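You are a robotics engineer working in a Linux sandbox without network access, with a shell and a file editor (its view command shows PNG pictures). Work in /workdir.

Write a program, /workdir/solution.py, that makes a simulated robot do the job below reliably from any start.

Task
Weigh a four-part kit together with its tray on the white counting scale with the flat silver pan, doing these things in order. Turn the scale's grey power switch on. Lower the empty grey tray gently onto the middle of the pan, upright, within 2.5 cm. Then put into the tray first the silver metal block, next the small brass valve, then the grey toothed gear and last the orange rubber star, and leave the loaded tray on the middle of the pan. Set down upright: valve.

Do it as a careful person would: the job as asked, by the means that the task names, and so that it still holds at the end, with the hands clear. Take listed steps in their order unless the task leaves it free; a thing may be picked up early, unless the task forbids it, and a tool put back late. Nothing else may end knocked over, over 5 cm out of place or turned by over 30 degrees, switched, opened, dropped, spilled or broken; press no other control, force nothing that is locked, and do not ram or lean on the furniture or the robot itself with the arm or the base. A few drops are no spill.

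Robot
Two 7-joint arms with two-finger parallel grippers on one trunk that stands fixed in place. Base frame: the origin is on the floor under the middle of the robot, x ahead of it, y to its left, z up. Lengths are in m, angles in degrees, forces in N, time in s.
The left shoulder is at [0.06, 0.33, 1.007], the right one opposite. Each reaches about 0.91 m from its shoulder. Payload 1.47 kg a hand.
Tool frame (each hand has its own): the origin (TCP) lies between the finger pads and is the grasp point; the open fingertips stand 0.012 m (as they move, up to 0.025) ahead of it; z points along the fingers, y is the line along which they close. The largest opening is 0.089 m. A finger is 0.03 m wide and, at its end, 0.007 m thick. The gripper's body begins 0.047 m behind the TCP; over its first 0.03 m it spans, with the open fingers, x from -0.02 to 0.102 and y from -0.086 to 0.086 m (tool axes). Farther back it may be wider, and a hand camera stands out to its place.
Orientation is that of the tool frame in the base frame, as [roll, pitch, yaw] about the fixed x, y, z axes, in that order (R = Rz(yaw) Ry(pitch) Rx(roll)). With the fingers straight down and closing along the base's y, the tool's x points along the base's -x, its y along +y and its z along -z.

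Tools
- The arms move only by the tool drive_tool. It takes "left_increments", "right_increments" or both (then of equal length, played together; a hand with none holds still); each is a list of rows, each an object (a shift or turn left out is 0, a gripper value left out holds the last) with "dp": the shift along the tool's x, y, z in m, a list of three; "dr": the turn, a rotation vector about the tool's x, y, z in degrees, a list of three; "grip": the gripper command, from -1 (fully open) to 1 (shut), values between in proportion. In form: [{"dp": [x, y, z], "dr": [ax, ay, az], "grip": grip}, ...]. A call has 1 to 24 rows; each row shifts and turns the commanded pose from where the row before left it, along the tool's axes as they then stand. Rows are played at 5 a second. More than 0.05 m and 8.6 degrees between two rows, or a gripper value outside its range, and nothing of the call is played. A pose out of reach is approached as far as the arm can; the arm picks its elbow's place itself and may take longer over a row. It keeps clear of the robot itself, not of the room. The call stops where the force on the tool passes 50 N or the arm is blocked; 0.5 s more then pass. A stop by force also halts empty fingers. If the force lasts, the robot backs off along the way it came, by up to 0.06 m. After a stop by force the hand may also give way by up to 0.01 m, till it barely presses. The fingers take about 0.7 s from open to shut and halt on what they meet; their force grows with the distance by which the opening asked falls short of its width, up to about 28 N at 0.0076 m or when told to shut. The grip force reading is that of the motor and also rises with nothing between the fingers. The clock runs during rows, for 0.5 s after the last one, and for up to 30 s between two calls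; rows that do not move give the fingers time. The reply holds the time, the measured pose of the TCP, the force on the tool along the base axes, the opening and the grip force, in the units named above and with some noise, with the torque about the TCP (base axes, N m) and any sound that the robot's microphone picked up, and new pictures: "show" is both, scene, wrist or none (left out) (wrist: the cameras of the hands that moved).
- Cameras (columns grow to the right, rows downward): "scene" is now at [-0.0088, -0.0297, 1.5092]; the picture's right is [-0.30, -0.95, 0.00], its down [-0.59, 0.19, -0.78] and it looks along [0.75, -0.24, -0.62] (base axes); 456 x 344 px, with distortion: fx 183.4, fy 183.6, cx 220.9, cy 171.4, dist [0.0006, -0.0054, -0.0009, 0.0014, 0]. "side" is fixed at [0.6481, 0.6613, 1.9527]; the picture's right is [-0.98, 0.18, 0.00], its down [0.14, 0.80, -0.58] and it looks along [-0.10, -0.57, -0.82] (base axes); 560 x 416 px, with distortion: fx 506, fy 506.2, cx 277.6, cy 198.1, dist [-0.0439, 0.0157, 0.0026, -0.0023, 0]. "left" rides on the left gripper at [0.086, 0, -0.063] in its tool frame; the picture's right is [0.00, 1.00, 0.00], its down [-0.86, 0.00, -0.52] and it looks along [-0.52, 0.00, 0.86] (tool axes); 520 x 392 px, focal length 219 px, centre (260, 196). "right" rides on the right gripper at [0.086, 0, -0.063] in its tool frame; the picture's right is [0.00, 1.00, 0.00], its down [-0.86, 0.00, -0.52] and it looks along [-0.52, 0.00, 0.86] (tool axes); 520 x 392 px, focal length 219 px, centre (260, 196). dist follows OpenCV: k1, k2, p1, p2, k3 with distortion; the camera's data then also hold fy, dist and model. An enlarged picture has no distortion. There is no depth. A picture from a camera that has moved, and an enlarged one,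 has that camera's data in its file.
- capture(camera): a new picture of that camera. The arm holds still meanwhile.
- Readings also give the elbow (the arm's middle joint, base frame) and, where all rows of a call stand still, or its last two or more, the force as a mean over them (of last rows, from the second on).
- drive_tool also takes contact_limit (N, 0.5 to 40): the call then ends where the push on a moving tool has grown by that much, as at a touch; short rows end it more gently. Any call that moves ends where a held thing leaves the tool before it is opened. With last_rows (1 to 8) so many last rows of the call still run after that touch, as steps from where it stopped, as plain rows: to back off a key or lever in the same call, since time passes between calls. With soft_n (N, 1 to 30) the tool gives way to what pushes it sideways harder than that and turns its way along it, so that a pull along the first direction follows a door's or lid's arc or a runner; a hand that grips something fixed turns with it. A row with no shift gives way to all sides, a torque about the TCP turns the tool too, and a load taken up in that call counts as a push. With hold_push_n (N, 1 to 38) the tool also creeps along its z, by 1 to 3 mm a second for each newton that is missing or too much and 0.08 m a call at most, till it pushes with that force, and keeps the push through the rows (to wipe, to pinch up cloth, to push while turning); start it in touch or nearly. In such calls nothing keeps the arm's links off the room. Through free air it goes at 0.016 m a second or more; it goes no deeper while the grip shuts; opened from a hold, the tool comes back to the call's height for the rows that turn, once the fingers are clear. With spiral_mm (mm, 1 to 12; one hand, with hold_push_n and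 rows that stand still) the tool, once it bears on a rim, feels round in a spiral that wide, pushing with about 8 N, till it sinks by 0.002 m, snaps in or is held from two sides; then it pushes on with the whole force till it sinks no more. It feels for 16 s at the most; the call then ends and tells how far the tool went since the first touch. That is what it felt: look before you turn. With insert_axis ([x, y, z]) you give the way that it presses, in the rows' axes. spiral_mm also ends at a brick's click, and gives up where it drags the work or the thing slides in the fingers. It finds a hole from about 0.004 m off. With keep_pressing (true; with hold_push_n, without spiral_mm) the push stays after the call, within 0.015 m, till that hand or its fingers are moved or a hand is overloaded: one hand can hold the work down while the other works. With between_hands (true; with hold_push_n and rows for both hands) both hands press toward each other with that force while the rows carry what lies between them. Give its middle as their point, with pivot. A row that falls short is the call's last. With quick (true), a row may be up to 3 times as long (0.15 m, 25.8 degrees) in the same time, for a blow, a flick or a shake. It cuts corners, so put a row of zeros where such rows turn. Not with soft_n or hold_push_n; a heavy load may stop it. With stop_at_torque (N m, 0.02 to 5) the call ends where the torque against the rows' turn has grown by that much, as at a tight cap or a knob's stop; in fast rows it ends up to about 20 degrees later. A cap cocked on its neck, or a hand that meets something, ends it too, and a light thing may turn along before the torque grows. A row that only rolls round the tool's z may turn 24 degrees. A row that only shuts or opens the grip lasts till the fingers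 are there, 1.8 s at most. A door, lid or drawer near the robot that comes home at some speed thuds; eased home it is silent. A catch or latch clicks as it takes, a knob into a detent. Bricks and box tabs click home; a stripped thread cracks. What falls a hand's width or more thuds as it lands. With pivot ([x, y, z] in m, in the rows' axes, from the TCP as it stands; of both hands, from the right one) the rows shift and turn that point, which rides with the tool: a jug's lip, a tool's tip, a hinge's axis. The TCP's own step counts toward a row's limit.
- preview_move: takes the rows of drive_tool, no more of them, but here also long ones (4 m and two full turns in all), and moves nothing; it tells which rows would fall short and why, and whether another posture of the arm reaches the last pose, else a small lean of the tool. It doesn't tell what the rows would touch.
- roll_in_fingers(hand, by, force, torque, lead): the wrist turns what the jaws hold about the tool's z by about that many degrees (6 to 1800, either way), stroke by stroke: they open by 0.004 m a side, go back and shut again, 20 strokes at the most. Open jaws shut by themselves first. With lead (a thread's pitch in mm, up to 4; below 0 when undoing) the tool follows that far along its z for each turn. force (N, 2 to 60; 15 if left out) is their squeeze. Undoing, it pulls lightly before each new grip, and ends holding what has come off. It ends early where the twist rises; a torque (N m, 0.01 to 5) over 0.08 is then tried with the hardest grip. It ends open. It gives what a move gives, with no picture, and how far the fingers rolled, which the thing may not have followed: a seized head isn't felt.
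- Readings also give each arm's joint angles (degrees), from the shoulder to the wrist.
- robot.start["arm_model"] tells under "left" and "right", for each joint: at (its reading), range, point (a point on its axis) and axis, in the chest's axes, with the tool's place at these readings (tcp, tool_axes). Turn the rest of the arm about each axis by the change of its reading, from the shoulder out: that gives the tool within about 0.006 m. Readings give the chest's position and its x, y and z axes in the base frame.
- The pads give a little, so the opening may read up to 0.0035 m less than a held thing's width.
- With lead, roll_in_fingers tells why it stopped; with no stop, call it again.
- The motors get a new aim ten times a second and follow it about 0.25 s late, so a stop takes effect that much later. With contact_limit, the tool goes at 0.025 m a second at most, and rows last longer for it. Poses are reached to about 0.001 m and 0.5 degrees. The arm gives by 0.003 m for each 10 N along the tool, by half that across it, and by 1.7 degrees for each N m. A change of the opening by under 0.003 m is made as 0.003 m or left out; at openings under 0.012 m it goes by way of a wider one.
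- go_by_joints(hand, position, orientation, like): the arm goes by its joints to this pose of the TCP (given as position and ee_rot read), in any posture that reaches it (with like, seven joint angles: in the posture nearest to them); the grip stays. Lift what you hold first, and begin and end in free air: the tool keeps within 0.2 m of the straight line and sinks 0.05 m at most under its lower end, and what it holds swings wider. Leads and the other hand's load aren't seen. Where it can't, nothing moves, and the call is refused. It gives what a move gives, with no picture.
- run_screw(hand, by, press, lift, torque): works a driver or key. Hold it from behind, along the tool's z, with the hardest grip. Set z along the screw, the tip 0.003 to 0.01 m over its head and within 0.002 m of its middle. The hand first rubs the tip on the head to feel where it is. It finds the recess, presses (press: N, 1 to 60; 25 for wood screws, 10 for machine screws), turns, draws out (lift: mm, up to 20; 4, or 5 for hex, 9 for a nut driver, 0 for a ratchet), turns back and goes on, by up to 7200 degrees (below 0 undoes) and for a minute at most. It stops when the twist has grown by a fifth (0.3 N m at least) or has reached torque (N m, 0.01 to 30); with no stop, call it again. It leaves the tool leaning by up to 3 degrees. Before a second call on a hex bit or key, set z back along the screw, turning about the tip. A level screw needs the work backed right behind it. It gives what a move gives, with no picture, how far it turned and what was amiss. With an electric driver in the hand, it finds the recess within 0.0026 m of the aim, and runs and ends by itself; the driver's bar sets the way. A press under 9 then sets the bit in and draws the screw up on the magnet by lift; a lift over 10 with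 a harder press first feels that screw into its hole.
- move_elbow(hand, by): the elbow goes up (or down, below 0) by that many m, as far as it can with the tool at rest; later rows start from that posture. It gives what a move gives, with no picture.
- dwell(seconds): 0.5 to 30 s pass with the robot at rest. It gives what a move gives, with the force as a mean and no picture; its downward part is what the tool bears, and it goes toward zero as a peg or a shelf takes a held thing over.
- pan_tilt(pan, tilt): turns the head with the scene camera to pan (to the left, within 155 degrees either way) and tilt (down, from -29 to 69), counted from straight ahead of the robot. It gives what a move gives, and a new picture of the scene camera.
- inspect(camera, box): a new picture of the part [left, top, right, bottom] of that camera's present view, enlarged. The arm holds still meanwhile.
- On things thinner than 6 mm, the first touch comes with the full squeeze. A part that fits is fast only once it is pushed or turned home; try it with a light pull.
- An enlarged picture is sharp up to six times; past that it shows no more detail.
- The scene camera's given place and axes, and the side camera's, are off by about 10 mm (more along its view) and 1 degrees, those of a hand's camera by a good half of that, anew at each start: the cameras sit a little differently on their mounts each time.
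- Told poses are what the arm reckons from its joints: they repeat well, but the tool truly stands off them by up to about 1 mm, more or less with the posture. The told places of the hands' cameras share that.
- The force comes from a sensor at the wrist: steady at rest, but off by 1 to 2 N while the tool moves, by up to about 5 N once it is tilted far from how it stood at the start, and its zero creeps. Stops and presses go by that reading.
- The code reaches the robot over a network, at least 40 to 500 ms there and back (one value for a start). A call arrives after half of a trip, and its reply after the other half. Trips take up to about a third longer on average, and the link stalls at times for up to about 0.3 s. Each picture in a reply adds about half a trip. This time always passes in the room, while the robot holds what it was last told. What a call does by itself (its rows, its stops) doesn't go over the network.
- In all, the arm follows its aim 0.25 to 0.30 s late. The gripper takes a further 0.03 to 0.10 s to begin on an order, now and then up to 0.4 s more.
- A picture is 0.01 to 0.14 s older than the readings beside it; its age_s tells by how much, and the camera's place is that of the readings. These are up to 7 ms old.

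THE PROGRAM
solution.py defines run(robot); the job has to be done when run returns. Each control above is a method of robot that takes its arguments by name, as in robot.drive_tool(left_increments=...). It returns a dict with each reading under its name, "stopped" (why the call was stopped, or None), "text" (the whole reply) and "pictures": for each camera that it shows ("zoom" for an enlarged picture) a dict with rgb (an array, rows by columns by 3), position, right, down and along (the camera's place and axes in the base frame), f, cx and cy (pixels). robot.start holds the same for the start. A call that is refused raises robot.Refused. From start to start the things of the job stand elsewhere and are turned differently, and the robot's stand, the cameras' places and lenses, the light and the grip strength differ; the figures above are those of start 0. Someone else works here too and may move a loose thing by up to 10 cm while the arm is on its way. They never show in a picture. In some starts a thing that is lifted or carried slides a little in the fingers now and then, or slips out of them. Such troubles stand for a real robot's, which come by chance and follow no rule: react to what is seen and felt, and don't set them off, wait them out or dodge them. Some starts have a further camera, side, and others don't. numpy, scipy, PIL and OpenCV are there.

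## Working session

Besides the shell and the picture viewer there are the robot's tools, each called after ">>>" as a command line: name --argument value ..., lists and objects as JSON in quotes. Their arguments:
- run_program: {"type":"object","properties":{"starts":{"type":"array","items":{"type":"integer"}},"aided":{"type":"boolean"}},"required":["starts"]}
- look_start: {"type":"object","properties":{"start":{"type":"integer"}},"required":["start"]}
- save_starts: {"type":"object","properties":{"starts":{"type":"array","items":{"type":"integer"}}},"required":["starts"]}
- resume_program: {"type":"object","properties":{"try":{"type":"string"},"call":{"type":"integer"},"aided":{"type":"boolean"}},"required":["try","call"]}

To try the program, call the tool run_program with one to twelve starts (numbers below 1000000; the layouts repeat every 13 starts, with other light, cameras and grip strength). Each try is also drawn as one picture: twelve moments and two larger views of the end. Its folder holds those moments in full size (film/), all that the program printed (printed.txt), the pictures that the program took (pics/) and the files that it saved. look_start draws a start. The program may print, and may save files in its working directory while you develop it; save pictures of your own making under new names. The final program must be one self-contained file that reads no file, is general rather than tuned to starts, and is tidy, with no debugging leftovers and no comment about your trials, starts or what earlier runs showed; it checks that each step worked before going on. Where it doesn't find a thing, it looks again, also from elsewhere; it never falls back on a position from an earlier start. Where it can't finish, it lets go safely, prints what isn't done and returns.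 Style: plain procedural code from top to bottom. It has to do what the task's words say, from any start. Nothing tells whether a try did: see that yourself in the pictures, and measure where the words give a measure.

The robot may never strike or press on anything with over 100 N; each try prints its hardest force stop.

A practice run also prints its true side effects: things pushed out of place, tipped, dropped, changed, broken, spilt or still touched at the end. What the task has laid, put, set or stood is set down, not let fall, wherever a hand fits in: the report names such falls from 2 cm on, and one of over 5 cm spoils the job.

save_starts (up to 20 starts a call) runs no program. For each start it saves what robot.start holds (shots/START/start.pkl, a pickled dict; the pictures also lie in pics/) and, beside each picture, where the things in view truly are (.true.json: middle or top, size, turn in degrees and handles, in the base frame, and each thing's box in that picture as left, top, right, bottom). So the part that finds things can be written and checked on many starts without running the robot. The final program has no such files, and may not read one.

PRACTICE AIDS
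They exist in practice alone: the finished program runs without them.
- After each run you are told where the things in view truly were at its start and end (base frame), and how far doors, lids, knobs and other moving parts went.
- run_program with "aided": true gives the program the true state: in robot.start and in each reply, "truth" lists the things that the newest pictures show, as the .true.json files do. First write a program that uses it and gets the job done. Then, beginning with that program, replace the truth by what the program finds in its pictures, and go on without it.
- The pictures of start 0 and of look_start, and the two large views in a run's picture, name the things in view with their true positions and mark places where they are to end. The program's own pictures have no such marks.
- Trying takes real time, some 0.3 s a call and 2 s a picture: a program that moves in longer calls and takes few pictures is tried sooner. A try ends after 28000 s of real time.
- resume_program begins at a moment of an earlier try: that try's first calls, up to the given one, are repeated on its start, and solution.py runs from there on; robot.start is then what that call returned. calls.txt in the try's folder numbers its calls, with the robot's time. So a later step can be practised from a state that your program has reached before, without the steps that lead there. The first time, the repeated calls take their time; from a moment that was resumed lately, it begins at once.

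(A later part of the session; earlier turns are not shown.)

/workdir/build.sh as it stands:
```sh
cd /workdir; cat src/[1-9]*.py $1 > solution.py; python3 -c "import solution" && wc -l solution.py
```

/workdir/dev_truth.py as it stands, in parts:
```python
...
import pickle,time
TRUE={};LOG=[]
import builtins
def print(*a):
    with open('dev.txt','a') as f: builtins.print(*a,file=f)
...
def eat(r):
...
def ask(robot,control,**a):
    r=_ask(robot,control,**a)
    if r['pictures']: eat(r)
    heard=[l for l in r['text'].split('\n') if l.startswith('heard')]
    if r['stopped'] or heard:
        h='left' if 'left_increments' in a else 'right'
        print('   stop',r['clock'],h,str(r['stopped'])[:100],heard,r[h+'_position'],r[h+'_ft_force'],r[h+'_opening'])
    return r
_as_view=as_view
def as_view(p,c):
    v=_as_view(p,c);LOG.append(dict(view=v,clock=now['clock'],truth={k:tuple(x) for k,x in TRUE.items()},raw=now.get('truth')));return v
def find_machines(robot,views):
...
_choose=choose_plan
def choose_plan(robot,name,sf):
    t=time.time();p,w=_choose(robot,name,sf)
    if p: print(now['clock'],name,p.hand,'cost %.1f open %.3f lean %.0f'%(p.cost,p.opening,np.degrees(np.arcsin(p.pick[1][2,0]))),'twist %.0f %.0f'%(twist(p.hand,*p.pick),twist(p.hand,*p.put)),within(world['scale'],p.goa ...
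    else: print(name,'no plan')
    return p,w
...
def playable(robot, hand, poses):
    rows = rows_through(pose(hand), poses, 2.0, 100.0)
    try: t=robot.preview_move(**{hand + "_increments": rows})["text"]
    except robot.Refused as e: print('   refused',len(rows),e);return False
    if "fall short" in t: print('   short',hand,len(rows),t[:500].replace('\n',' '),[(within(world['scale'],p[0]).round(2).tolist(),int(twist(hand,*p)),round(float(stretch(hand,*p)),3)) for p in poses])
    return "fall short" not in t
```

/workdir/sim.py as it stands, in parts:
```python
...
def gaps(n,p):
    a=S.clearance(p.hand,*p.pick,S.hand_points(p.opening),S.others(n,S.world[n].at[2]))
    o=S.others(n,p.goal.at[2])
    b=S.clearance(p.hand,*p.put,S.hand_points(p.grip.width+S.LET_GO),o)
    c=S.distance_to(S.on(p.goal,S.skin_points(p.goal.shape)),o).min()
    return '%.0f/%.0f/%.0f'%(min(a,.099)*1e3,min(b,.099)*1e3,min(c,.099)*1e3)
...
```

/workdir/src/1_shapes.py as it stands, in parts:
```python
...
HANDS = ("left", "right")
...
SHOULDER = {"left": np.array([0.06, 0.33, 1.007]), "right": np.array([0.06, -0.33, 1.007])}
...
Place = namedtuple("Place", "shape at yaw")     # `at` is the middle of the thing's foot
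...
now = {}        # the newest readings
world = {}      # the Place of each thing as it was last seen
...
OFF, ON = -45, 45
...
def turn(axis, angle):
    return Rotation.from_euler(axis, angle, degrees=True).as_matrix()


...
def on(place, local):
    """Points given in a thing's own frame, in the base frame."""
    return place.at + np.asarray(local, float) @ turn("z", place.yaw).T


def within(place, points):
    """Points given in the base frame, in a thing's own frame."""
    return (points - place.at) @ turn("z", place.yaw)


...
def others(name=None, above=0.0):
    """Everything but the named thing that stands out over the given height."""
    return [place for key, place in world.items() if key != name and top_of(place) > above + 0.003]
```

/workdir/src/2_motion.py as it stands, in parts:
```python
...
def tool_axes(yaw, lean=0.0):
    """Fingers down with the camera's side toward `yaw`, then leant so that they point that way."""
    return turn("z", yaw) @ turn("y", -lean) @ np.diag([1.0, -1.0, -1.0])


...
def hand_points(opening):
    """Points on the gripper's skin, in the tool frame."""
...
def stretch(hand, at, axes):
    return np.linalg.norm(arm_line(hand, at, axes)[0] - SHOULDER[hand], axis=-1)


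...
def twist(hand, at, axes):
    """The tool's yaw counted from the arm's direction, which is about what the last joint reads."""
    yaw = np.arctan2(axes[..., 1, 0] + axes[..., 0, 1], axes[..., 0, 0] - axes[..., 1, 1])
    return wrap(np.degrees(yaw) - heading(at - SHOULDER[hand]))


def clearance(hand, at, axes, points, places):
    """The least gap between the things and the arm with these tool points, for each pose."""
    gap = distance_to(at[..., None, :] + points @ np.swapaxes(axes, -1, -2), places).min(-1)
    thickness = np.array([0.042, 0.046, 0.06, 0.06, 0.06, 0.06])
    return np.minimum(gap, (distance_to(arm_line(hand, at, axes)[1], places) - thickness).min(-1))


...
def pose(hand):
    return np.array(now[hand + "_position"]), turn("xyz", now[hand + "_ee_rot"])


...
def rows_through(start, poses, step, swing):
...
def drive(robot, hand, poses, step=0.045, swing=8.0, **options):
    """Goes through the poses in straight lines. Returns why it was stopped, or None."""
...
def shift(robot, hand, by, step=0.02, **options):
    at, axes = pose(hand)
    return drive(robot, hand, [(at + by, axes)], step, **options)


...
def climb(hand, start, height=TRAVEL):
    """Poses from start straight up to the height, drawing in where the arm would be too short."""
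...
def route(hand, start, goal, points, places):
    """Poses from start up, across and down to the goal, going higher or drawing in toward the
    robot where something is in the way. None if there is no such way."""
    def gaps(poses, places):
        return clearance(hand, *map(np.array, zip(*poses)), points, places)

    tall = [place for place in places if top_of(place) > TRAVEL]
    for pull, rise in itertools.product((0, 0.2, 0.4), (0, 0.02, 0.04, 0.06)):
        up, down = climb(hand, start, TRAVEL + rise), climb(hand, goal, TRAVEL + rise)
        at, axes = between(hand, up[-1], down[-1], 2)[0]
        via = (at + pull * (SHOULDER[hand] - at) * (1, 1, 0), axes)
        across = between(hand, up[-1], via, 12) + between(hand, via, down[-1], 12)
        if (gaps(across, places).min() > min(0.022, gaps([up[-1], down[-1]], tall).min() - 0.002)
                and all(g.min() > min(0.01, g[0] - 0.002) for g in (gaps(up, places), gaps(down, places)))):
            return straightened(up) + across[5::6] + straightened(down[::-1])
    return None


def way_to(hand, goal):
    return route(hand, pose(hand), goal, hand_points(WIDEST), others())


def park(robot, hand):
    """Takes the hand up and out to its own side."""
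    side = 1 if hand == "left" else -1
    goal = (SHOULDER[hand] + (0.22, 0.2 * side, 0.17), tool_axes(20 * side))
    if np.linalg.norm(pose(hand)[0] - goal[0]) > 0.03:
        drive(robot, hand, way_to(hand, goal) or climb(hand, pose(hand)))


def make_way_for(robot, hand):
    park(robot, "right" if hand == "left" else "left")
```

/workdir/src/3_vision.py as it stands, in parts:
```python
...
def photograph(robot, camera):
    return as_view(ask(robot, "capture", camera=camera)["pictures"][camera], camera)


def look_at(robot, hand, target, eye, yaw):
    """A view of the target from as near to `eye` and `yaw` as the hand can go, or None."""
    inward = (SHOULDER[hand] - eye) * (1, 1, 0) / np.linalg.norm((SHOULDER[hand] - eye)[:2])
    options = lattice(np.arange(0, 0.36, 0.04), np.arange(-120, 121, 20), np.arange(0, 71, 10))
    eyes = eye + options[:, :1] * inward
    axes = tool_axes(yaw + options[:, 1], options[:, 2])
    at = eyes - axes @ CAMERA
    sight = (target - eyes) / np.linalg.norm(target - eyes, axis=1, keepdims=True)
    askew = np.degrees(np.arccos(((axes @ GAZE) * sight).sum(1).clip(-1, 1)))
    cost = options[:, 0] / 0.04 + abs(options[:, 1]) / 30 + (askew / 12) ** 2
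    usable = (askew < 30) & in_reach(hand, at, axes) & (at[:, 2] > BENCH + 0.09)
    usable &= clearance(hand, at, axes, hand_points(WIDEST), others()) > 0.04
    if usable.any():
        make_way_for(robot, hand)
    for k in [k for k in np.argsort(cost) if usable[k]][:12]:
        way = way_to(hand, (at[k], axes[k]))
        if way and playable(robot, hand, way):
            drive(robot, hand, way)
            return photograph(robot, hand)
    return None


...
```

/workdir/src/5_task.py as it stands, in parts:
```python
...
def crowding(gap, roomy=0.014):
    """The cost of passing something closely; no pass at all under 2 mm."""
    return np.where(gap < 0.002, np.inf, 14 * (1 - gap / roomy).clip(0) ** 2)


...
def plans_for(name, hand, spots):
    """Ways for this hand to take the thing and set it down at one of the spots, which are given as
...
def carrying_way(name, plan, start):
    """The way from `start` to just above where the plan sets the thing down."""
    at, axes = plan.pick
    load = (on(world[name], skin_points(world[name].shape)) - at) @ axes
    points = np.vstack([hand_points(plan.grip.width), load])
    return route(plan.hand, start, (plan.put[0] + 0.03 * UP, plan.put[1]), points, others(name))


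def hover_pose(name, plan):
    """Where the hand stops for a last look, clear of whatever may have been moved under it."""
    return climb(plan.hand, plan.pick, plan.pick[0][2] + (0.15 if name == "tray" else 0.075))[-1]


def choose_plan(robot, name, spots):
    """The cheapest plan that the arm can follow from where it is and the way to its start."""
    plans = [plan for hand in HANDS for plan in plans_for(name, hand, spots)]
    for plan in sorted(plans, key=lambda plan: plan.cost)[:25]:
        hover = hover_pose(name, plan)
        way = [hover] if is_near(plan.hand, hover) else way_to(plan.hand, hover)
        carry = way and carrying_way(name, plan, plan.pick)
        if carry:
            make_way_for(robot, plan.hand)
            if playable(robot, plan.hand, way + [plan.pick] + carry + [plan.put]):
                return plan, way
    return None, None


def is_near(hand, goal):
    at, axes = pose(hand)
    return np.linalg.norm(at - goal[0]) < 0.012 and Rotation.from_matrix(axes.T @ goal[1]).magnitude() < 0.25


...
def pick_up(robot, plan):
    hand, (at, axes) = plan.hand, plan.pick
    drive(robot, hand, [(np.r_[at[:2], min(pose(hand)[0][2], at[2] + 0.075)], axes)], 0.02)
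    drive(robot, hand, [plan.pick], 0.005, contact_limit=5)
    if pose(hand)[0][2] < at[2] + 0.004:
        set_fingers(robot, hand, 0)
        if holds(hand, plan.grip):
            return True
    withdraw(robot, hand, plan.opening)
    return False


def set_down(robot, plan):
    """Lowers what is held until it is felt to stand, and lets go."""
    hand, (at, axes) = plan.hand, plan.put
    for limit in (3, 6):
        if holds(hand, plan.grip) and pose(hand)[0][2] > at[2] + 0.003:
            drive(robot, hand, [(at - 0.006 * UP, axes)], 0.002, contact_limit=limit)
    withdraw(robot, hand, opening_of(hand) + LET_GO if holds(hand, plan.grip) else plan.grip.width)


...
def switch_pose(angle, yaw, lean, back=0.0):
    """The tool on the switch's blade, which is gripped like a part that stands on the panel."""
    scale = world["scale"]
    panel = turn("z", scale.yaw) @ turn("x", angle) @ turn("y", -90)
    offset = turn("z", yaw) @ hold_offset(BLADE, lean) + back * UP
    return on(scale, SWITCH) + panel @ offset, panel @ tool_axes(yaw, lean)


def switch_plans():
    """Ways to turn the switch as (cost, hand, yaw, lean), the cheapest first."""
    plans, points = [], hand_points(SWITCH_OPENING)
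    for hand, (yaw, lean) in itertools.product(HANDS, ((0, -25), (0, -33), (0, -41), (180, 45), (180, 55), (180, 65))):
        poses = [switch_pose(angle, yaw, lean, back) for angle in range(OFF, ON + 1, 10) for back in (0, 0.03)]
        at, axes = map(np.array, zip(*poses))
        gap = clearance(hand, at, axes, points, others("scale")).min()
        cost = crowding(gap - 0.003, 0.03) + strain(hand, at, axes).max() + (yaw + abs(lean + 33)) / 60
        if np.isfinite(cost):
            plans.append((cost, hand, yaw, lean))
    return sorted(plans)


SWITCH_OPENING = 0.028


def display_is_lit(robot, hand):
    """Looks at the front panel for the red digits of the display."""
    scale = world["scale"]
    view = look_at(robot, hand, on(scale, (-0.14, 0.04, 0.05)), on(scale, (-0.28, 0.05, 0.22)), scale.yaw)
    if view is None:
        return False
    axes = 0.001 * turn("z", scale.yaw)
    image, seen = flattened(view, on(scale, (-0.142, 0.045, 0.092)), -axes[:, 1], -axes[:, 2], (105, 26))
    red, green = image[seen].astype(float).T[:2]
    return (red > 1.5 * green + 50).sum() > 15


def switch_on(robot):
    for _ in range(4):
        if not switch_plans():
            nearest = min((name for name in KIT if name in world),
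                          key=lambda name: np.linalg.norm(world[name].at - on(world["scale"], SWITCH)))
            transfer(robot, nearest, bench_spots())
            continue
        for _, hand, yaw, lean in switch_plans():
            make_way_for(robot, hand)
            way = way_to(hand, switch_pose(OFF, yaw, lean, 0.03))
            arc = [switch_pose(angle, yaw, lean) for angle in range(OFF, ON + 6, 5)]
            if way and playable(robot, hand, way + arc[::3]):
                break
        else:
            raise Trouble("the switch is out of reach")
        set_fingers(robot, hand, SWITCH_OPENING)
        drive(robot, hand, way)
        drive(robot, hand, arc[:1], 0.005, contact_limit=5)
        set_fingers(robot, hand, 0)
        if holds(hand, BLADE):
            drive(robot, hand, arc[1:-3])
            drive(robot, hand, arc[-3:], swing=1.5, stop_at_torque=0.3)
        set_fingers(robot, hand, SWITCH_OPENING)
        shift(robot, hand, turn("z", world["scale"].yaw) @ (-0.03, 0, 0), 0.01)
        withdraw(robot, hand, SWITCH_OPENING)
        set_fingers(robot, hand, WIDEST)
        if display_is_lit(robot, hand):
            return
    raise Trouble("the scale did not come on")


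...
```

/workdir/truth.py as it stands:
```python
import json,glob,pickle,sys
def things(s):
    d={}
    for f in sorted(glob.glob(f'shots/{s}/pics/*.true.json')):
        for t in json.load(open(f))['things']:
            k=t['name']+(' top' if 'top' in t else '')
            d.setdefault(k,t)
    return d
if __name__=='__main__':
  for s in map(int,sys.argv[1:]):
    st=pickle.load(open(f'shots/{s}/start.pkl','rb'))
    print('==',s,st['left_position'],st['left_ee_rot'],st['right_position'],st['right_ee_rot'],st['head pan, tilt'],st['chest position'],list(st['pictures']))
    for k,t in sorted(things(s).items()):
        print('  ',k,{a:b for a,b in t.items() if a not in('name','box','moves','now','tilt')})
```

```bash
cd /workdir && grep short runs/010_start7/dev.txt | cut -c1-260; python3 - <<'E'
s=open('dev_truth.py').read()
s=s.replace("    if r['pictures']: eat(r)\n","""    if r['pictures']: eat(r)
    global CALL;CALL+=1
    if control=='drive_tool' or control=='go_by_joints':
        h=a.get('hand') or('left' if 'left_increments' in a else 'right')
        with open('joints.txt','a') as f: builtins.print(r['clock'],h[0],np.round(r[h+'_position'],3),np.round(r[h+'_ee_rot']).astype(int),np.round(r[h+'_joint angles']).astype(int),np.round(r[h+'_elbow'],2),r[h+'_opening'],r[h+'_ft_force'],file=f)
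""").replace("TRUE={};LOG=[]","TRUE={};LOG=[];CALL=0")
open('dev_truth.py','w').write(s)
E
sh build.sh dev_truth.py
```

```text
   short right 6 right hand would fall short: row 5, 6 (row 5: the arm would meet the robot's body; short by 0.028 m and 15.0 degrees; no clear posture reaches the last pose from here; it does with the tool turned by [-14.0, 21.0, -16.0] degrees about the base
   short right 6 right hand would fall short: row 5, 6 (row 5: the arm would meet the robot's body; short by 0.029 m and 18.0 degrees; no clear posture reaches the last pose from here; it does with the tool turned by [-10.0, 28.0, 0.0] degrees about the base a
   short right 6 right hand would fall short: row 5, 6 (row 5: the arm would meet the robot's body; short by 0.021 m and 10.0 degrees; no clear posture reaches the last pose from here; it does with the tool turned by [-16.0, 21.0, -14.0] degrees about the base
   short right 6 right hand would fall short: row 5, 6 (row 5: the arm would meet the robot's body; short by 0.033 m and 21.0 degrees; no clear posture reaches the last pose from here; it does with the tool turned by [-10.0, 28.0, 0.0] degrees about the base a
   short right 6 right hand would fall short: row 5, 6 (row 5: the arm would meet the robot's body; short by 0.028 m and 16.0 degrees; no clear posture reaches the last pose from here; it does with the tool turned by [-11.0, 21.0, -18.0] degrees about the base
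   short right 6 right hand would fall short: row 5, 6 (row 5: the arm would meet the robot's body; short by 0.028 m and 17.0 degrees; no clear posture reaches the last pose from here; it does with the tool turned by [-23.0, 14.0, -14.0] degrees about the base
   short right 6 right hand would fall short: row 5, 6 (row 5: the arm would meet the robot's body; short by 0.049 m and 23.0 degrees; no clear posture reaches the last pose from here) [([-0.16, -0.21, 0.28], -74, 0.38), ([-0.2, -0.17, 0.27], -53, 0.311), ([-0
   short right 6 right hand would fall short: row 5, 6 (row 5: the arm would meet the robot's body; short by 0.052 m and 27.0 degrees; no clear posture reaches the last pose from here) [([-0.16, -0.21, 0.28], -74, 0.38), ([-0.19, -0.17, 0.27], -53, 0.308), ([-
   short right 6 right hand would fall short: row 5, 6 (row 5: the arm would meet the robot's body; short by 0.053 m and 31.0 degrees; no clear posture reaches the last pose from here) [([-0.16, -0.21, 0.28], -74, 0.38), ([-0.19, -0.17, 0.27], -48, 0.303), ([-
   short right 6 right hand would fall short: row 5, 6 (row 5: the arm would meet the robot's body; short by 0.049 m and 28.0 degrees; no clear posture reaches the last pose from here) [([-0.16, -0.21, 0.28], -74, 0.38), ([-0.2, -0.17, 0.27], -47, 0.306), ([-0
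   short right 6 right hand would fall short: row 6 (row 6: the arm would meet the robot's body; short by 0.026 m and 0.0 degrees; no clear posture reaches the last pose from here; it does with the tool turned by [-2.0, 13.0, 8.0] degrees about the base axes) 
   short right 6 right hand would fall short: row 5, 6 (row 5: the arm would meet the robot's body; short by 0.004 m and 3.0 degrees; no clear posture reaches the last pose from here; it does with the tool turned by [9.0, 7.0, 10.0] degrees about the base axes
   short left 13 left hand would fall short: row 6, 7, 8, 9, 10, 11, 12, 13 (row 6: the arm would meet the robot's body; short by 0.081 m and 0.0 degrees; no clear posture reaches the last pose from here; it does with the tool turned by [0.0, -11.0, -11.0] deg
   short left 13 left hand would fall short: row 6, 7, 8, 9, 11, 12, 13 (row 6: the arm would meet the robot's body; short by 0.055 m and 0.0 degrees; no clear posture reaches the last pose from here; it does with the tool turned by [0.0, -11.0, -11.0] degrees
   short left 13 left hand would fall short: row 6, 7, 8, 9, 10, 11, 12, 13 (row 6: the arm would meet the robot's body; short by 0.031 m and 0.0 degrees; no clear posture reaches the last pose from here; it does with the tool turned by [0.0, -21.0, -21.0] deg
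   short left 13 left hand would fall short: row 11, 12, 13 (row 11: the arm would meet the other arm; short by 0.001 m and 10.0 degrees; no clear posture reaches the last pose from here; it does with the tool turned by [-21.0, 15.0, -15.0] degrees about the b
927 solution.py
```

>>> run_program --starts '[4]' --aided true

```text
start 4: the program ran to its end; ended at 194 s after 128 calls; force stops 0; side effects: none; picture: runs/011_start4/film.png
truly, at the start (base frame, m): counting scale power switch middle [0.476, 0.053, 0.843], turned to 0.0 degrees (shut 0.0, open 90.0); counting tray middle [0.502, -0.303, 0.82], turned -90.0 degrees; scale pan top [0.63, -0.05, 0.926], turned -90.0 degrees; valve block middle [0.712, 0.172, 0.822], turned -100.0 degrees; counting tray top [0.502, -0.303, 0.804], turned -90.0 degrees; poppet valve middle [0.66, 0.285, 0.82], turned 120.0 degrees; hardened pump gear middle [0.481, 0.576, 0.809], turned -101.0 degrees; coupling spider middle [0.612, 0.165, 0.807], turned -47.0 degrees; counting scale sample button middle [0.479, -0.105, 0.84], slid to -0.0 (shut 0.0, open 0.004); counting scale tare button middle [0.479, -0.045, 0.84], slid to -0.0 (shut 0.0, open 0.004); scale pan middle [0.63, -0.05, 0.921], slid to -0.0 (shut 0.0, open 0.005)
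truly, at the end (base frame, m): counting scale power switch middle [0.476, 0.053, 0.843], turned to 90.0 degrees (shut 0.0, open 90.0); counting tray middle [0.628, -0.049, 0.946], turned 0.0 degrees; scale pan top [0.63, -0.05, 0.926], turned -90.0 degrees; valve block middle [0.712, 0.172, 0.822], turned -100.0 degrees; counting tray top [0.628, -0.049, 0.93], turned 0.0 degrees; poppet valve middle [0.66, 0.285, 0.82], turned 120.0 degrees; hardened pump gear middle [0.481, 0.576, 0.809], turned -101.0 degrees; coupling spider middle [0.612, 0.165, 0.807], turned -47.0 degrees; air decay tester sealing pad middle [0.67, 0.61, 1.06], slid to 0.0 (shut 0.0, open 0.08); air decay tester test button middle [0.519, 0.655, 0.841], slid to -0.0 (shut 0.0, open 0.004); length gauge power switch middle [0.516, -0.697, 0.843], turned to 0.0 degrees (shut 0.0, open 90.0); length gauge probe middle [0.65, -0.77, 1.099], slid to 0.0 (shut 0.0, open 0.08)
truly, parts that move: counting scale power switch turns from 0 (shut) to 90 (open) degrees: 0 at the start, 0 to 90 on the way, 90 at the end; counting scale sample button slides from 0 (shut) to 4 (open) mm: -0 at the start, -0 to -0 on the way, -0 at the end; counting scale tare button slides from 0 (shut) to 4 (open) mm: -0 at the start, -0 to -0 on the way, -0 at the end; scale pan slides from 0 (shut) to 5 (open) mm: -0 at the start, -0 to 0.1 on the way, 0.1 at the end; air decay tester sealing pad slides from 0 (shut) to 80 (open) mm: 0 at the start, 0 to 0 on the way, 0 at the end; air decay tester test button slides from 0 (shut) to 4 (open) mm: -0 at the start, -0 to -0 on the way, -0 at the end; length gauge power switch turns from 0 (shut) to 90 (open) degrees: 0 at the start, 0 to 0 on the way, 0 at the end; length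 gauge probe slides from 0 (shut) to 80 (open) mm: 0 at the start, 0 to 0 on the way, 0 at the end
```

```bash
cd /workdir && cut -d'[' -f1-5 runs/011_start4/joints.txt | tr -s ' ' | awk '{k=$0; sub(/^[0-9.]+ /,"",k); split(k,a,"]"); if(a[1]!=p) print; p=a[1]}' | cut -c1-110
```

```text
5.7 l [0.295 0.461 1.183] [180 0 -16] [ -1 -37 -16 112 -9 104 -32] [-0.08 0.34 1.27] 0.0887 
8.3 l [0.28 0.53 1.177] [180 0 20] [-12 -32 -18 110 -10 102 -10] [-0.06 0.32 1.28] 0.0887 
14.5 r [ 0.549 -0.341 1.085] [180 -29 8] [ 17 -20 -18 128 -3 43 -7] [ 0.02 -0.36 1.3 ] 0.0887 
16.2 r [ 0.557 -0.35 1.082] [180 -30 0] [ 14 -19 -15 128 -6 40 2] [ 0.02 -0.35 1.3 ] 0.0887 
22.3 r [ 0.473 -0.258 1.083] [-180 -10 -100] [ 3 -8 11 107 -8 86 115] [ 0.07 -0.32 1.3 ] 0.0887 
28.5 r [ 0.354 -0.099 0.994] [-180 -50 0] [ 28 -44 24 162 -42 31 82] [-0.1 -0.39 1.25] 0.0887 
34.6 r [0.477 0.028 1.044] [180 -30 100] [135 -34 -89 107 -10 56 -54] [ 0.21 -0.41 1.25] 0.0887 
41.8 r [0.589 0.153 1.053] [180 -30 60] [ 176 -51 -105 74 -51 59 5] [ 0.3 -0.3 1.18] 0.0887 
48.3 r [ 0.279 -0.53 1.174] [-180 0 -20] [ 59 -65 -36 105 -41 126 34] [-0.04 -0.56 1.17] 0.0887 
52.2 l [0.355 0.511 1.026] [-180 -40 0] [ -7 -61 -35 162 -13 39 -28] [-0.18 0.33 1.19] 0.0887 
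57.5 l [0.422 0.287 1.032] [-180 -30 80] [-42 -37 54 130 -1 72 86] [-0.02 0.2 1.26] 0.0887 
62.8 l [0.63 0.25 1.042] [-180 -20 0] [-34 6 44 106 -9 50 14] [0.13 0.34 1.3 ] 0.0887 
68.9 l [0.563 0.263 1.053] [-180 -10 -100] [-43 9 51 96 3 78 -94] [0.15 0.35 1.29] 0.0887 
75.1 l [0.354 0.12 0.998] [180 -40 0] [-23 -90 60 156 64 62 -2] [-0.19 0.18 1.03] 0.0887 
86.8 l [0.417 0.057 0.847] [119 -36 47] [ 34 35 17 159 26 -82 46] [0.22 0.2 1.22] 0.0275 
89.6 l [0.449 0.058 0.848] [119 -36 47] [ 32 34 14 156 21 -78 45] [0.23 0.21 1.22] 0.0275 
95.7 l [0.448 0.049 0.848] [-128 -44 -42] [ 58 43 10 118 93 -71 -61] [0.18 0.12 1.19] 0.0119 
99.4 l [0.448 0.047 0.847] [-115 -34 -49] [ 60 50 9 110 97 -78 -75] [0.18 0.1 1.16] 0.0119 
103.2 l [0.418 0.048 0.846] [-115 -34 -49] [ 62 48 11 113 99 -80 -72] [0.17 0.1 1.16] 0.0275 
106.8 l [0.418 0.048 0.892] [-115 -34 -49] [ 61 42 12 114 100 -80 -77] [0.17 0.12 1.19] 0.0275 
108.8 l [0.418 0.048 1.02 ] [-115 -34 -49] [ 58 26 15 111 105 -84 -96] [0.14 0.18 1.25] 0.0275 
115.1 l [0.361 0. 0.913] [-180 -60 0] [ 63 23 19 134 92 -66 -28] [0.12 0.18 1.26] 0.0887 
121.0 l [0.286 0.497 1.166] [180 -4 18] [ 41 -21 -54 94 163 -95 -175] [0.03 0.41 1.29] 0.0887 
123.2 r [ 0.279 -0.53 1.174] [-180 0 -20] [ 59 -64 -36 105 -41 126 34] [-0.04 -0.56 1.17] 0.0275 
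127.4 r [ 0.404 -0.304 0.983] [180 0 -90] [ 54 -34 -42 137 -23 72 116] [ 0.01 -0.46 1.27] 0.0275 
130.3 r [ 0.404 -0.302 0.908] [-180 0 -90] [ 56 -30 -48 146 -26 58 116] [ 0.03 -0.45 1.28] 0.0275 
134.6 r [ 0.404 -0.304 0.834] [-180 0 -90] [ 60 -18 -58 152 -24 41 113] [ 0.06 -0.41 1.29] 0.0275 
138.5 r [ 0.404 -0.304 0.844] [180 0 -90] [ 59 -20 -56 151 -25 43 114] [ 0.06 -0.42 1.29] 0.0041 
144.3 r [ 0.629 -0.147 1.019] [180 0 0] [ 51 33 -49 74 24 83 4] [ 0.21 -0.21 1.24] 0.0041 
146.1 r [ 0.629 -0.147 0.99 ] [180 0 0] [ 54 34 -51 79 26 79 2] [ 0.2 -0.2 1.23] 0.0041 
150.6 r [ 0.629 -0.148 0.96 ] [-180 0 0] [ 54 34 -50 84 27 75 2] [ 0.21 -0.2 1.23] 0.0041 
154.4 r [ 0.629 -0.148 1.004] [-180 0 0] [ 52 33 -50 77 25 81 4] [ 0.21 -0.21 1.23] 0.0139 
156.0 r [ 0.63 -0.147 1.02 ] [-180 0 0] [ 52 33 -50 74 25 84 4] [ 0.21 -0.21 1.24] 0.0139 
157.9 r [ 0.629 -0.147 1.02 ] [-180 0 0] [ 52 33 -50 74 25 84 4] [ 0.21 -0.21 1.24] 0.0884 
159.4 l [0.286 0.499 1.166] [180 -4 18] [ 41 -21 -54 94 163 -95 -176] [0.03 0.41 1.29] 0.0887 
163.2 r [ 0.577 -0.076 1.088] [-180 -20 26] [ 74 5 -50 100 6 57 -4] [ 0.11 -0.28 1.3 ] 0.0884 
169.4 r [ 0.281 -0.531 1.178] [180 0 -20] [ 41 -52 -38 106 -33 116 20] [-0.08 -0.49 1.22] 0.0884 
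194.2 l [0.286 0.5 1.164] [180 -4 18] [ 41 -21 -54 94 163 -95 -176] [0.03 0.41 1.29] 0.0887 
```

```bash
cd /workdir
cat > ex6.py <<'E'


def run(robot):
    now.update(robot.start)
    s=world['scale']=Place('scale',np.array([.48,-.25,.8]),0.)
    world['tester']=Place('tester',on(s,(.04,.66,0)),0.)
    park(robot,'left');park(robot,'right')
    for h in HANDS:
        print(h,now[h+'_joint angles'],now[h+'_elbow'])
        r=ask(robot,'go_by_joints',hand=h,position=list(now[h+'_position']),orientation=list(now[h+'_ee_rot']),like=[-40 if h=='left' else 40,-30,0,110,0,100,0])
        print(r['clock'],now[h+'_joint angles'],now[h+'_elbow'],r['text'][:200])
    for hand in HANDS:
        for yaw,lean in [(0,-25),(0,-33),(0,-41),(0,-47),(180,35),(180,45),(180,55),(180,62),(180,68)]:
            way=way_to(hand,switch_pose(0,yaw,lean,.03))
            arc=[switch_pose(a,yaw,lean,b) for a,b in((-25,.03),(-45,.03),(-45,0),(-30,0),(-15,0),(0,0),(15,0),(30,0),(47,0),(47,.03))]
            if not way: print(hand,yaw,lean,'noway');continue
            rows=rows_through(pose(hand),way+arc,2.,100.)
            t=robot.preview_move(**{hand+'_increments':rows})['text']
            print(hand,yaw,lean,len(rows)-10,t[22:190].replace('\n',' '))
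E
sh build.sh ex6.py
```

```text
883 solution.py
```

>>> resume_program --try "runs/010_start7" --call 44 --aided true

```text
start 7: the program ran to its end; ended at 83 s after 21 calls; force stops 0; side effects: none; picture: runs/012_start7/film.png
truly, at the start (base frame, m): counting scale power switch middle [0.326, -0.147, 0.843], turned to 0.0 degrees (shut 0.0, open 90.0); counting tray middle [0.381, -0.561, 0.82], turned -90.0 degrees; scale pan top [0.48, -0.25, 0.926], turned -90.0 degrees; valve block middle [0.55, 0.173, 0.822], turned -140.0 degrees; counting tray top [0.381, -0.561, 0.804], turned -90.0 degrees; poppet valve middle [0.31, -0.21, 0.82], turned 45.0 degrees; hardened pump gear middle [0.376, -0.057, 0.809], turned -48.0 degrees; coupling spider middle [0.371, 0.14, 0.807], turned -131.0 degrees; scale pan middle [0.48, -0.25, 0.921], slid to -0.0 (shut 0.0, open 0.005); poppet stem middle [0.31, -0.21, 0.854], slid to -0.0 (shut 0.0, open 0.008); counting scale sample button middle [0.329, -0.305, 0.84], slid to -0.0 (shut 0.0, open 0.004); counting scale tare button middle [0.329, -0.245, 0.84], slid to -0.0 (shut 0.0, open 0.004)
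truly, at the end (base frame, m): counting scale power switch middle [0.326, -0.147, 0.843], turned to 0.0 degrees (shut 0.0, open 90.0); counting tray middle [0.381, -0.561, 0.82], turned -90.0 degrees; scale pan top [0.48, -0.25, 0.926], turned -90.0 degrees; valve block middle [0.55, 0.173, 0.822], turned -140.0 degrees; counting tray top [0.381, -0.561, 0.804], turned -90.0 degrees; poppet valve middle [0.31, -0.21, 0.82], turned 45.0 degrees; hardened pump gear middle [0.376, -0.057, 0.809], turned -48.0 degrees; coupling spider middle [0.371, 0.14, 0.807], turned -131.0 degrees; air decay tester sealing pad middle [0.52, 0.41, 1.06], slid to 0.0 (shut 0.0, open 0.08); air decay tester test button middle [0.369, 0.455, 0.841], slid to -0.0 (shut 0.0, open 0.004); counting scale sample button middle [0.329, -0.305, 0.84], slid to -0.0 (shut 0.0, open 0.004); scale pan middle [0.48, -0.25, 0.921], slid to -0.0 (shut 0.0, open 0.005); counting scale tare button middle [0.329, -0.245, 0.84], slid to -0.0 (shut 0.0, open 0.004)
truly, parts that move: counting scale power switch turns from 0 (shut) to 90 (open) degrees: 0 at the start, 0 to 0 on the way, 0 at the end; scale pan slides from 0 (shut) to 5 (open) mm: -0 at the start, -0 to -0 on the way, -0 at the end; poppet stem slides from 0 (shut) to 8 (open) mm: -0 at the start, -0 to -0 on the way, -0 at the end; counting scale sample button slides from 0 (shut) to 4 (open) mm: -0 at the start, -0 to -0 on the way, -0 at the end; counting scale tare button slides from 0 (shut) to 4 (open) mm: -0 at the start, -0 to -0 on the way, -0 at the end; air decay tester sealing pad slides from 0 (shut) to 80 (open) mm: 0 at the start, 0 to 0 on the way, 0 at the end; air decay tester test button slides from 0 (shut) to 4 (open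) mm: -0 at the start, -0 to -0 on the way, -0 at the end; length gauge power switch turns from 0 (shut) to 90 (open) degrees: 0 at the start, 0 to 0 on the way, 0 at the end
 m and 6.0 degrees; no clear posture reaches the last pose from here; it does with the
left 0 -47 6 hort: row 14, 15, 16 (row 14: the arm would meet the other arm; short by 0.002 m and 13.0 degrees; no clear posture reaches the last pose from here; it does with the to
left 180 35 6 hort: row 13, 14, 15, 16 (row 13: the arm would meet the other arm; short by 0.001 m and 8.0 degrees; no clear posture reaches the last pose from here; it does with the
left 180 45 6 hort: row 14, 15, 16 (row 14: the arm would meet the other arm; short by 0.002 m and 17.0 degrees; no clear posture reaches the last pose from here; it does with the to
left 180 55 6 hort: row 15, 16 (row 15: the arm would meet the other arm; short by 0.002 m and 14.0 degrees; no clear posture reaches the last pose from here; it does with the tool t
left 180 62 6 hort: row 16 (row 16: the arm would meet the other arm; short by 0.019 m and 0.0 degrees; no clear posture reaches the last pose from here; it does with the tool turned
left 180 68 6 
right 0 -25 6 short: row 14, 15, 16 (row 14: joint 4, 7 at its end (1 is at the shoulder); short by 0.002 m and 12.0 degrees; no clear posture reaches the last pose from here; it doe
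right 0 -33 6 short: row 14, 15, 16 (row 14: joint 4, 7 at its end (1 is at the shoulder); short by 0.002 m and 11.0 degrees; no clear posture reaches the last pose from here; it doe
right 0 -41 6 short: row 14, 15, 16 (row 14: joint 4, 7 at its end (1 is at the shoulder); short by 0.002 m and 3.0 degrees; no clear posture reaches the last pose from here; it does
right 0 -47 6 short: row 14, 15, 16 (row 14: the arm would meet the robot's body; short by 0.0 m and 3.0 degrees; no clear posture reaches the last pose from here; it does with the t
right 180 35 6 short: row 14, 15, 16 (row 14: the arm would meet the robot's body; short by 0.001 m and 8.0 degrees; no clear posture reaches the last pose from here; it does with the
right 180 45 6 short: row 15, 16 (row 15: the arm would meet the robot's body; short by 0.002 m and 16.0 degrees; no clear posture reaches the last pose from here; it does with the to
right 180 55 6 short: row 15, 16 (row 15: the arm would meet the robot's body; short by 0.002 m and 15.0 degrees; no clear posture reaches the last pose from here; it does with the to
right 180 62 6 short: row 16 (row 16: the arm would meet the robot's body; short by 0.023 m and 0.0 degrees; no clear posture reaches the last pose from here; it does with the tool tu
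right 180 68 6
```

```bash
cd /workdir && head -9 runs/012_start7/printed.txt | cut -c1-300
```

```text
left [51.9, -59.4, -37.5, 105.2, -37.9, 121.9, 28.3] [-0.057, 0.531, 1.1919]
75.9 [-28.8, -30.3, -8.3, 109.6, -4.4, 100.7, -16.6] [-0.0341, 0.2871, 1.2861] clock: 75.9
left_position: [0.2812, 0.5301, 1.1768]
left_ee_rot: [-180.0, 0.3, 20.1]
left_ft_force: [0.0, 0.2, 0.1]
left_moment: [-0.03, 0.0, 0.0]
left_opening: 0.0888
left_finger_force: 0.1
left_join
```

```bash
cd /workdir && python3 - <<'E'
s=open('src/2_motion.py').read()
a=s.index('def park(');b=s.index('def make_way_for')
s=s[:a]+'''def park(robot, hand):
    """Takes the hand up and out to its own side, and the arm back to its elbow-up posture."""
    side = 1 if hand == "left" else -1
    goal = (SHOULDER[hand] + (0.19, 0.22 * side, 0.18), tool_axes(30 * side))
    if np.linalg.norm(pose(hand)[0] - goal[0]) > 0.03:
        drive(robot, hand, way_to(hand, goal) or climb(hand, pose(hand)))
    posture = [-49 * side, -32, 0, 105, 0, 104, -19 * side]
    if np.linalg.norm(pose(hand)[0] - goal[0]) < 0.06 and not np.allclose(now[hand + "_joint angles"], posture, atol=35):
        try:
            ask(robot, "go_by_joints", hand=hand, position=goal[0].tolist(), like=posture,
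                orientation=Rotation.from_matrix(goal[1]).as_euler("xyz", degrees=True).tolist())
        except robot.Refused:
            pass


'''+s[b:]
s=s.replace('''        if (gaps(across, places).min() >''','''        if (max(stretch(hand, *step) for step in across) < 0.645
                and gaps(across, places).min() >''')
open('src/2_motion.py','w').write(s)

s=open('src/5_task.py').read()
a=s.index('def choose_plan');b=s.index('def is_near')
s=s[:a]+'''def choose_plan(robot, name, spots):
    """The cheapest plan that an arm can follow, and the way to its start."""
    plans = sorted((plan for hand in HANDS for plan in plans_for(name, hand, spots)), key=lambda p: p.cost)
    for count in (12, 60):
        for plan in plans[:count]:
            hover = hover_pose(name, plan)
            way = [hover] if is_near(plan.hand, hover) else way_to(plan.hand, hover)
            carry = way and carrying_way(name, plan, plan.pick)
            if carry:
                make_way_for(robot, plan.hand)
                if playable(robot, plan.hand, way + [plan.pick] + carry + [plan.put]):
                    return plan, way
        for hand in HANDS:
            park(robot, hand)
    return None, None


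'''+s[b:]
a=s.index('def switch_plans');b=s.index('def display_is_lit')
s=s[:a]+'''def switch_plans():
    """Ways to turn the switch as (cost, hand, yaw, lean), the cheapest first."""
    plans, points = [], hand_points(SWITCH_OPENING)
    for hand, (rank, (yaw, lean)) in itertools.product(HANDS, enumerate(SWITCH_STANCES)):
        poses = [switch_pose(angle, yaw, lean, back) for angle in range(OFF, ON + 1, 10) for back in (0, 0.025)]
        at, axes = map(np.array, zip(*poses))
        gap = clearance(hand, at, axes, points, others("scale")).min()
        cost = rank + crowding(gap - 0.003, 0.02) + (abs(twist(hand, at, axes)).max() / 150) ** 4
        if np.isfinite(cost):
            plans.append((cost, hand, yaw, lean))
    return sorted(plans)


SWITCH_OPENING = 0.028
SWITCH_STANCES = ((180, 60), (180, 67), (180, 50), (0, -41), (0, -33), (0, -25))


'''+s[b:]
s=s.replace('''            way = way_to(hand, switch_pose(OFF, yaw, lean, 0.03))
''','''            ready = [switch_pose(angle, yaw, lean, 0.025) for angle in (ON, ON / 2, 0, OFF / 2, OFF)]
            way = way_to(hand, ready[2])
''').replace("playable(robot, hand, way + arc[::3])","playable(robot, hand, way + ready[3:] + arc[::3] + ready[:3])")
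s=s.replace('''        drive(robot, hand, way)
        drive(robot, hand, arc[:1]''','''        drive(robot, hand, way + ready[3:])
        drive(robot, hand, arc[:1]''')
s=s.replace('''        shift(robot, hand, turn("z", world["scale"].yaw) @ (-0.03, 0, 0), 0.01)
''','''        shift(robot, hand, ready[0][0] - switch_pose(ON, yaw, lean)[0], 0.01)
        drive(robot, hand, ready[1:3])
''')
s=s.replace('''    if pose(hand)[0][2] < at[2] + 0.004:
        set_fingers''','''    photograph(robot, hand)
    if pose(hand)[0][2] < at[2] + 0.004:
        set_fingers''')
s=s.replace('''    set_down(robot, plan)
    world[name] = plan.goal''','''    photograph(robot, hand)
    set_down(robot, plan)
    world[name] = plan.goal''')
open('src/5_task.py','w').write(s)
s=open('dev_truth.py').read()
s=s.replace("raw=now.get('truth'))","raw=now.get('truth'),tool=pose(c) if c in HANDS else None,opening=now.get(c+'_opening'))")
s=s.replace("t[:500]","t[:160]").replace(",[(within(world['scale'],p[0]).round(2).tolist(),int(twist(hand,*p)),round(float(stretch(hand,*p)),3)) for p in poses])",")")
s=s.replace("print('   stop',r['clock'],h,str(r['stopped'])[:100],heard","print('   stop',r['clock'],h,str(r['stopped']).split('hand):')[-1][:30],heard")
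s+='''
_set=set_down
def set_down(robot,plan):
    n=plan.goal.shape;hand=plan.hand
    print('   in hand: slid',(1000*(TRUE[n].at-plan.goal.at-pose(hand)[0]+plan.put[0])).round(0),'put z %.4f'%plan.put[0][2])
    _set(robot,plan)
'''
open('dev_truth.py','w').write(s)
E
sh build.sh dev_truth.py && python3 sim.py 1 2 7 11 | cut -c1-40
```

```text
949 solution.py
1 sw 5.2/l/0/-25 | T r c3 l16 81/99/99 |
2 sw NONE | T r c2 l0 92/99/99 | B r c6 
7 sw 9.9/r/0/-25 | T r c2 l0 94/99/99 | 
11 sw 1.5/r/180/60 | T r c2 l0 23/99/99 
```

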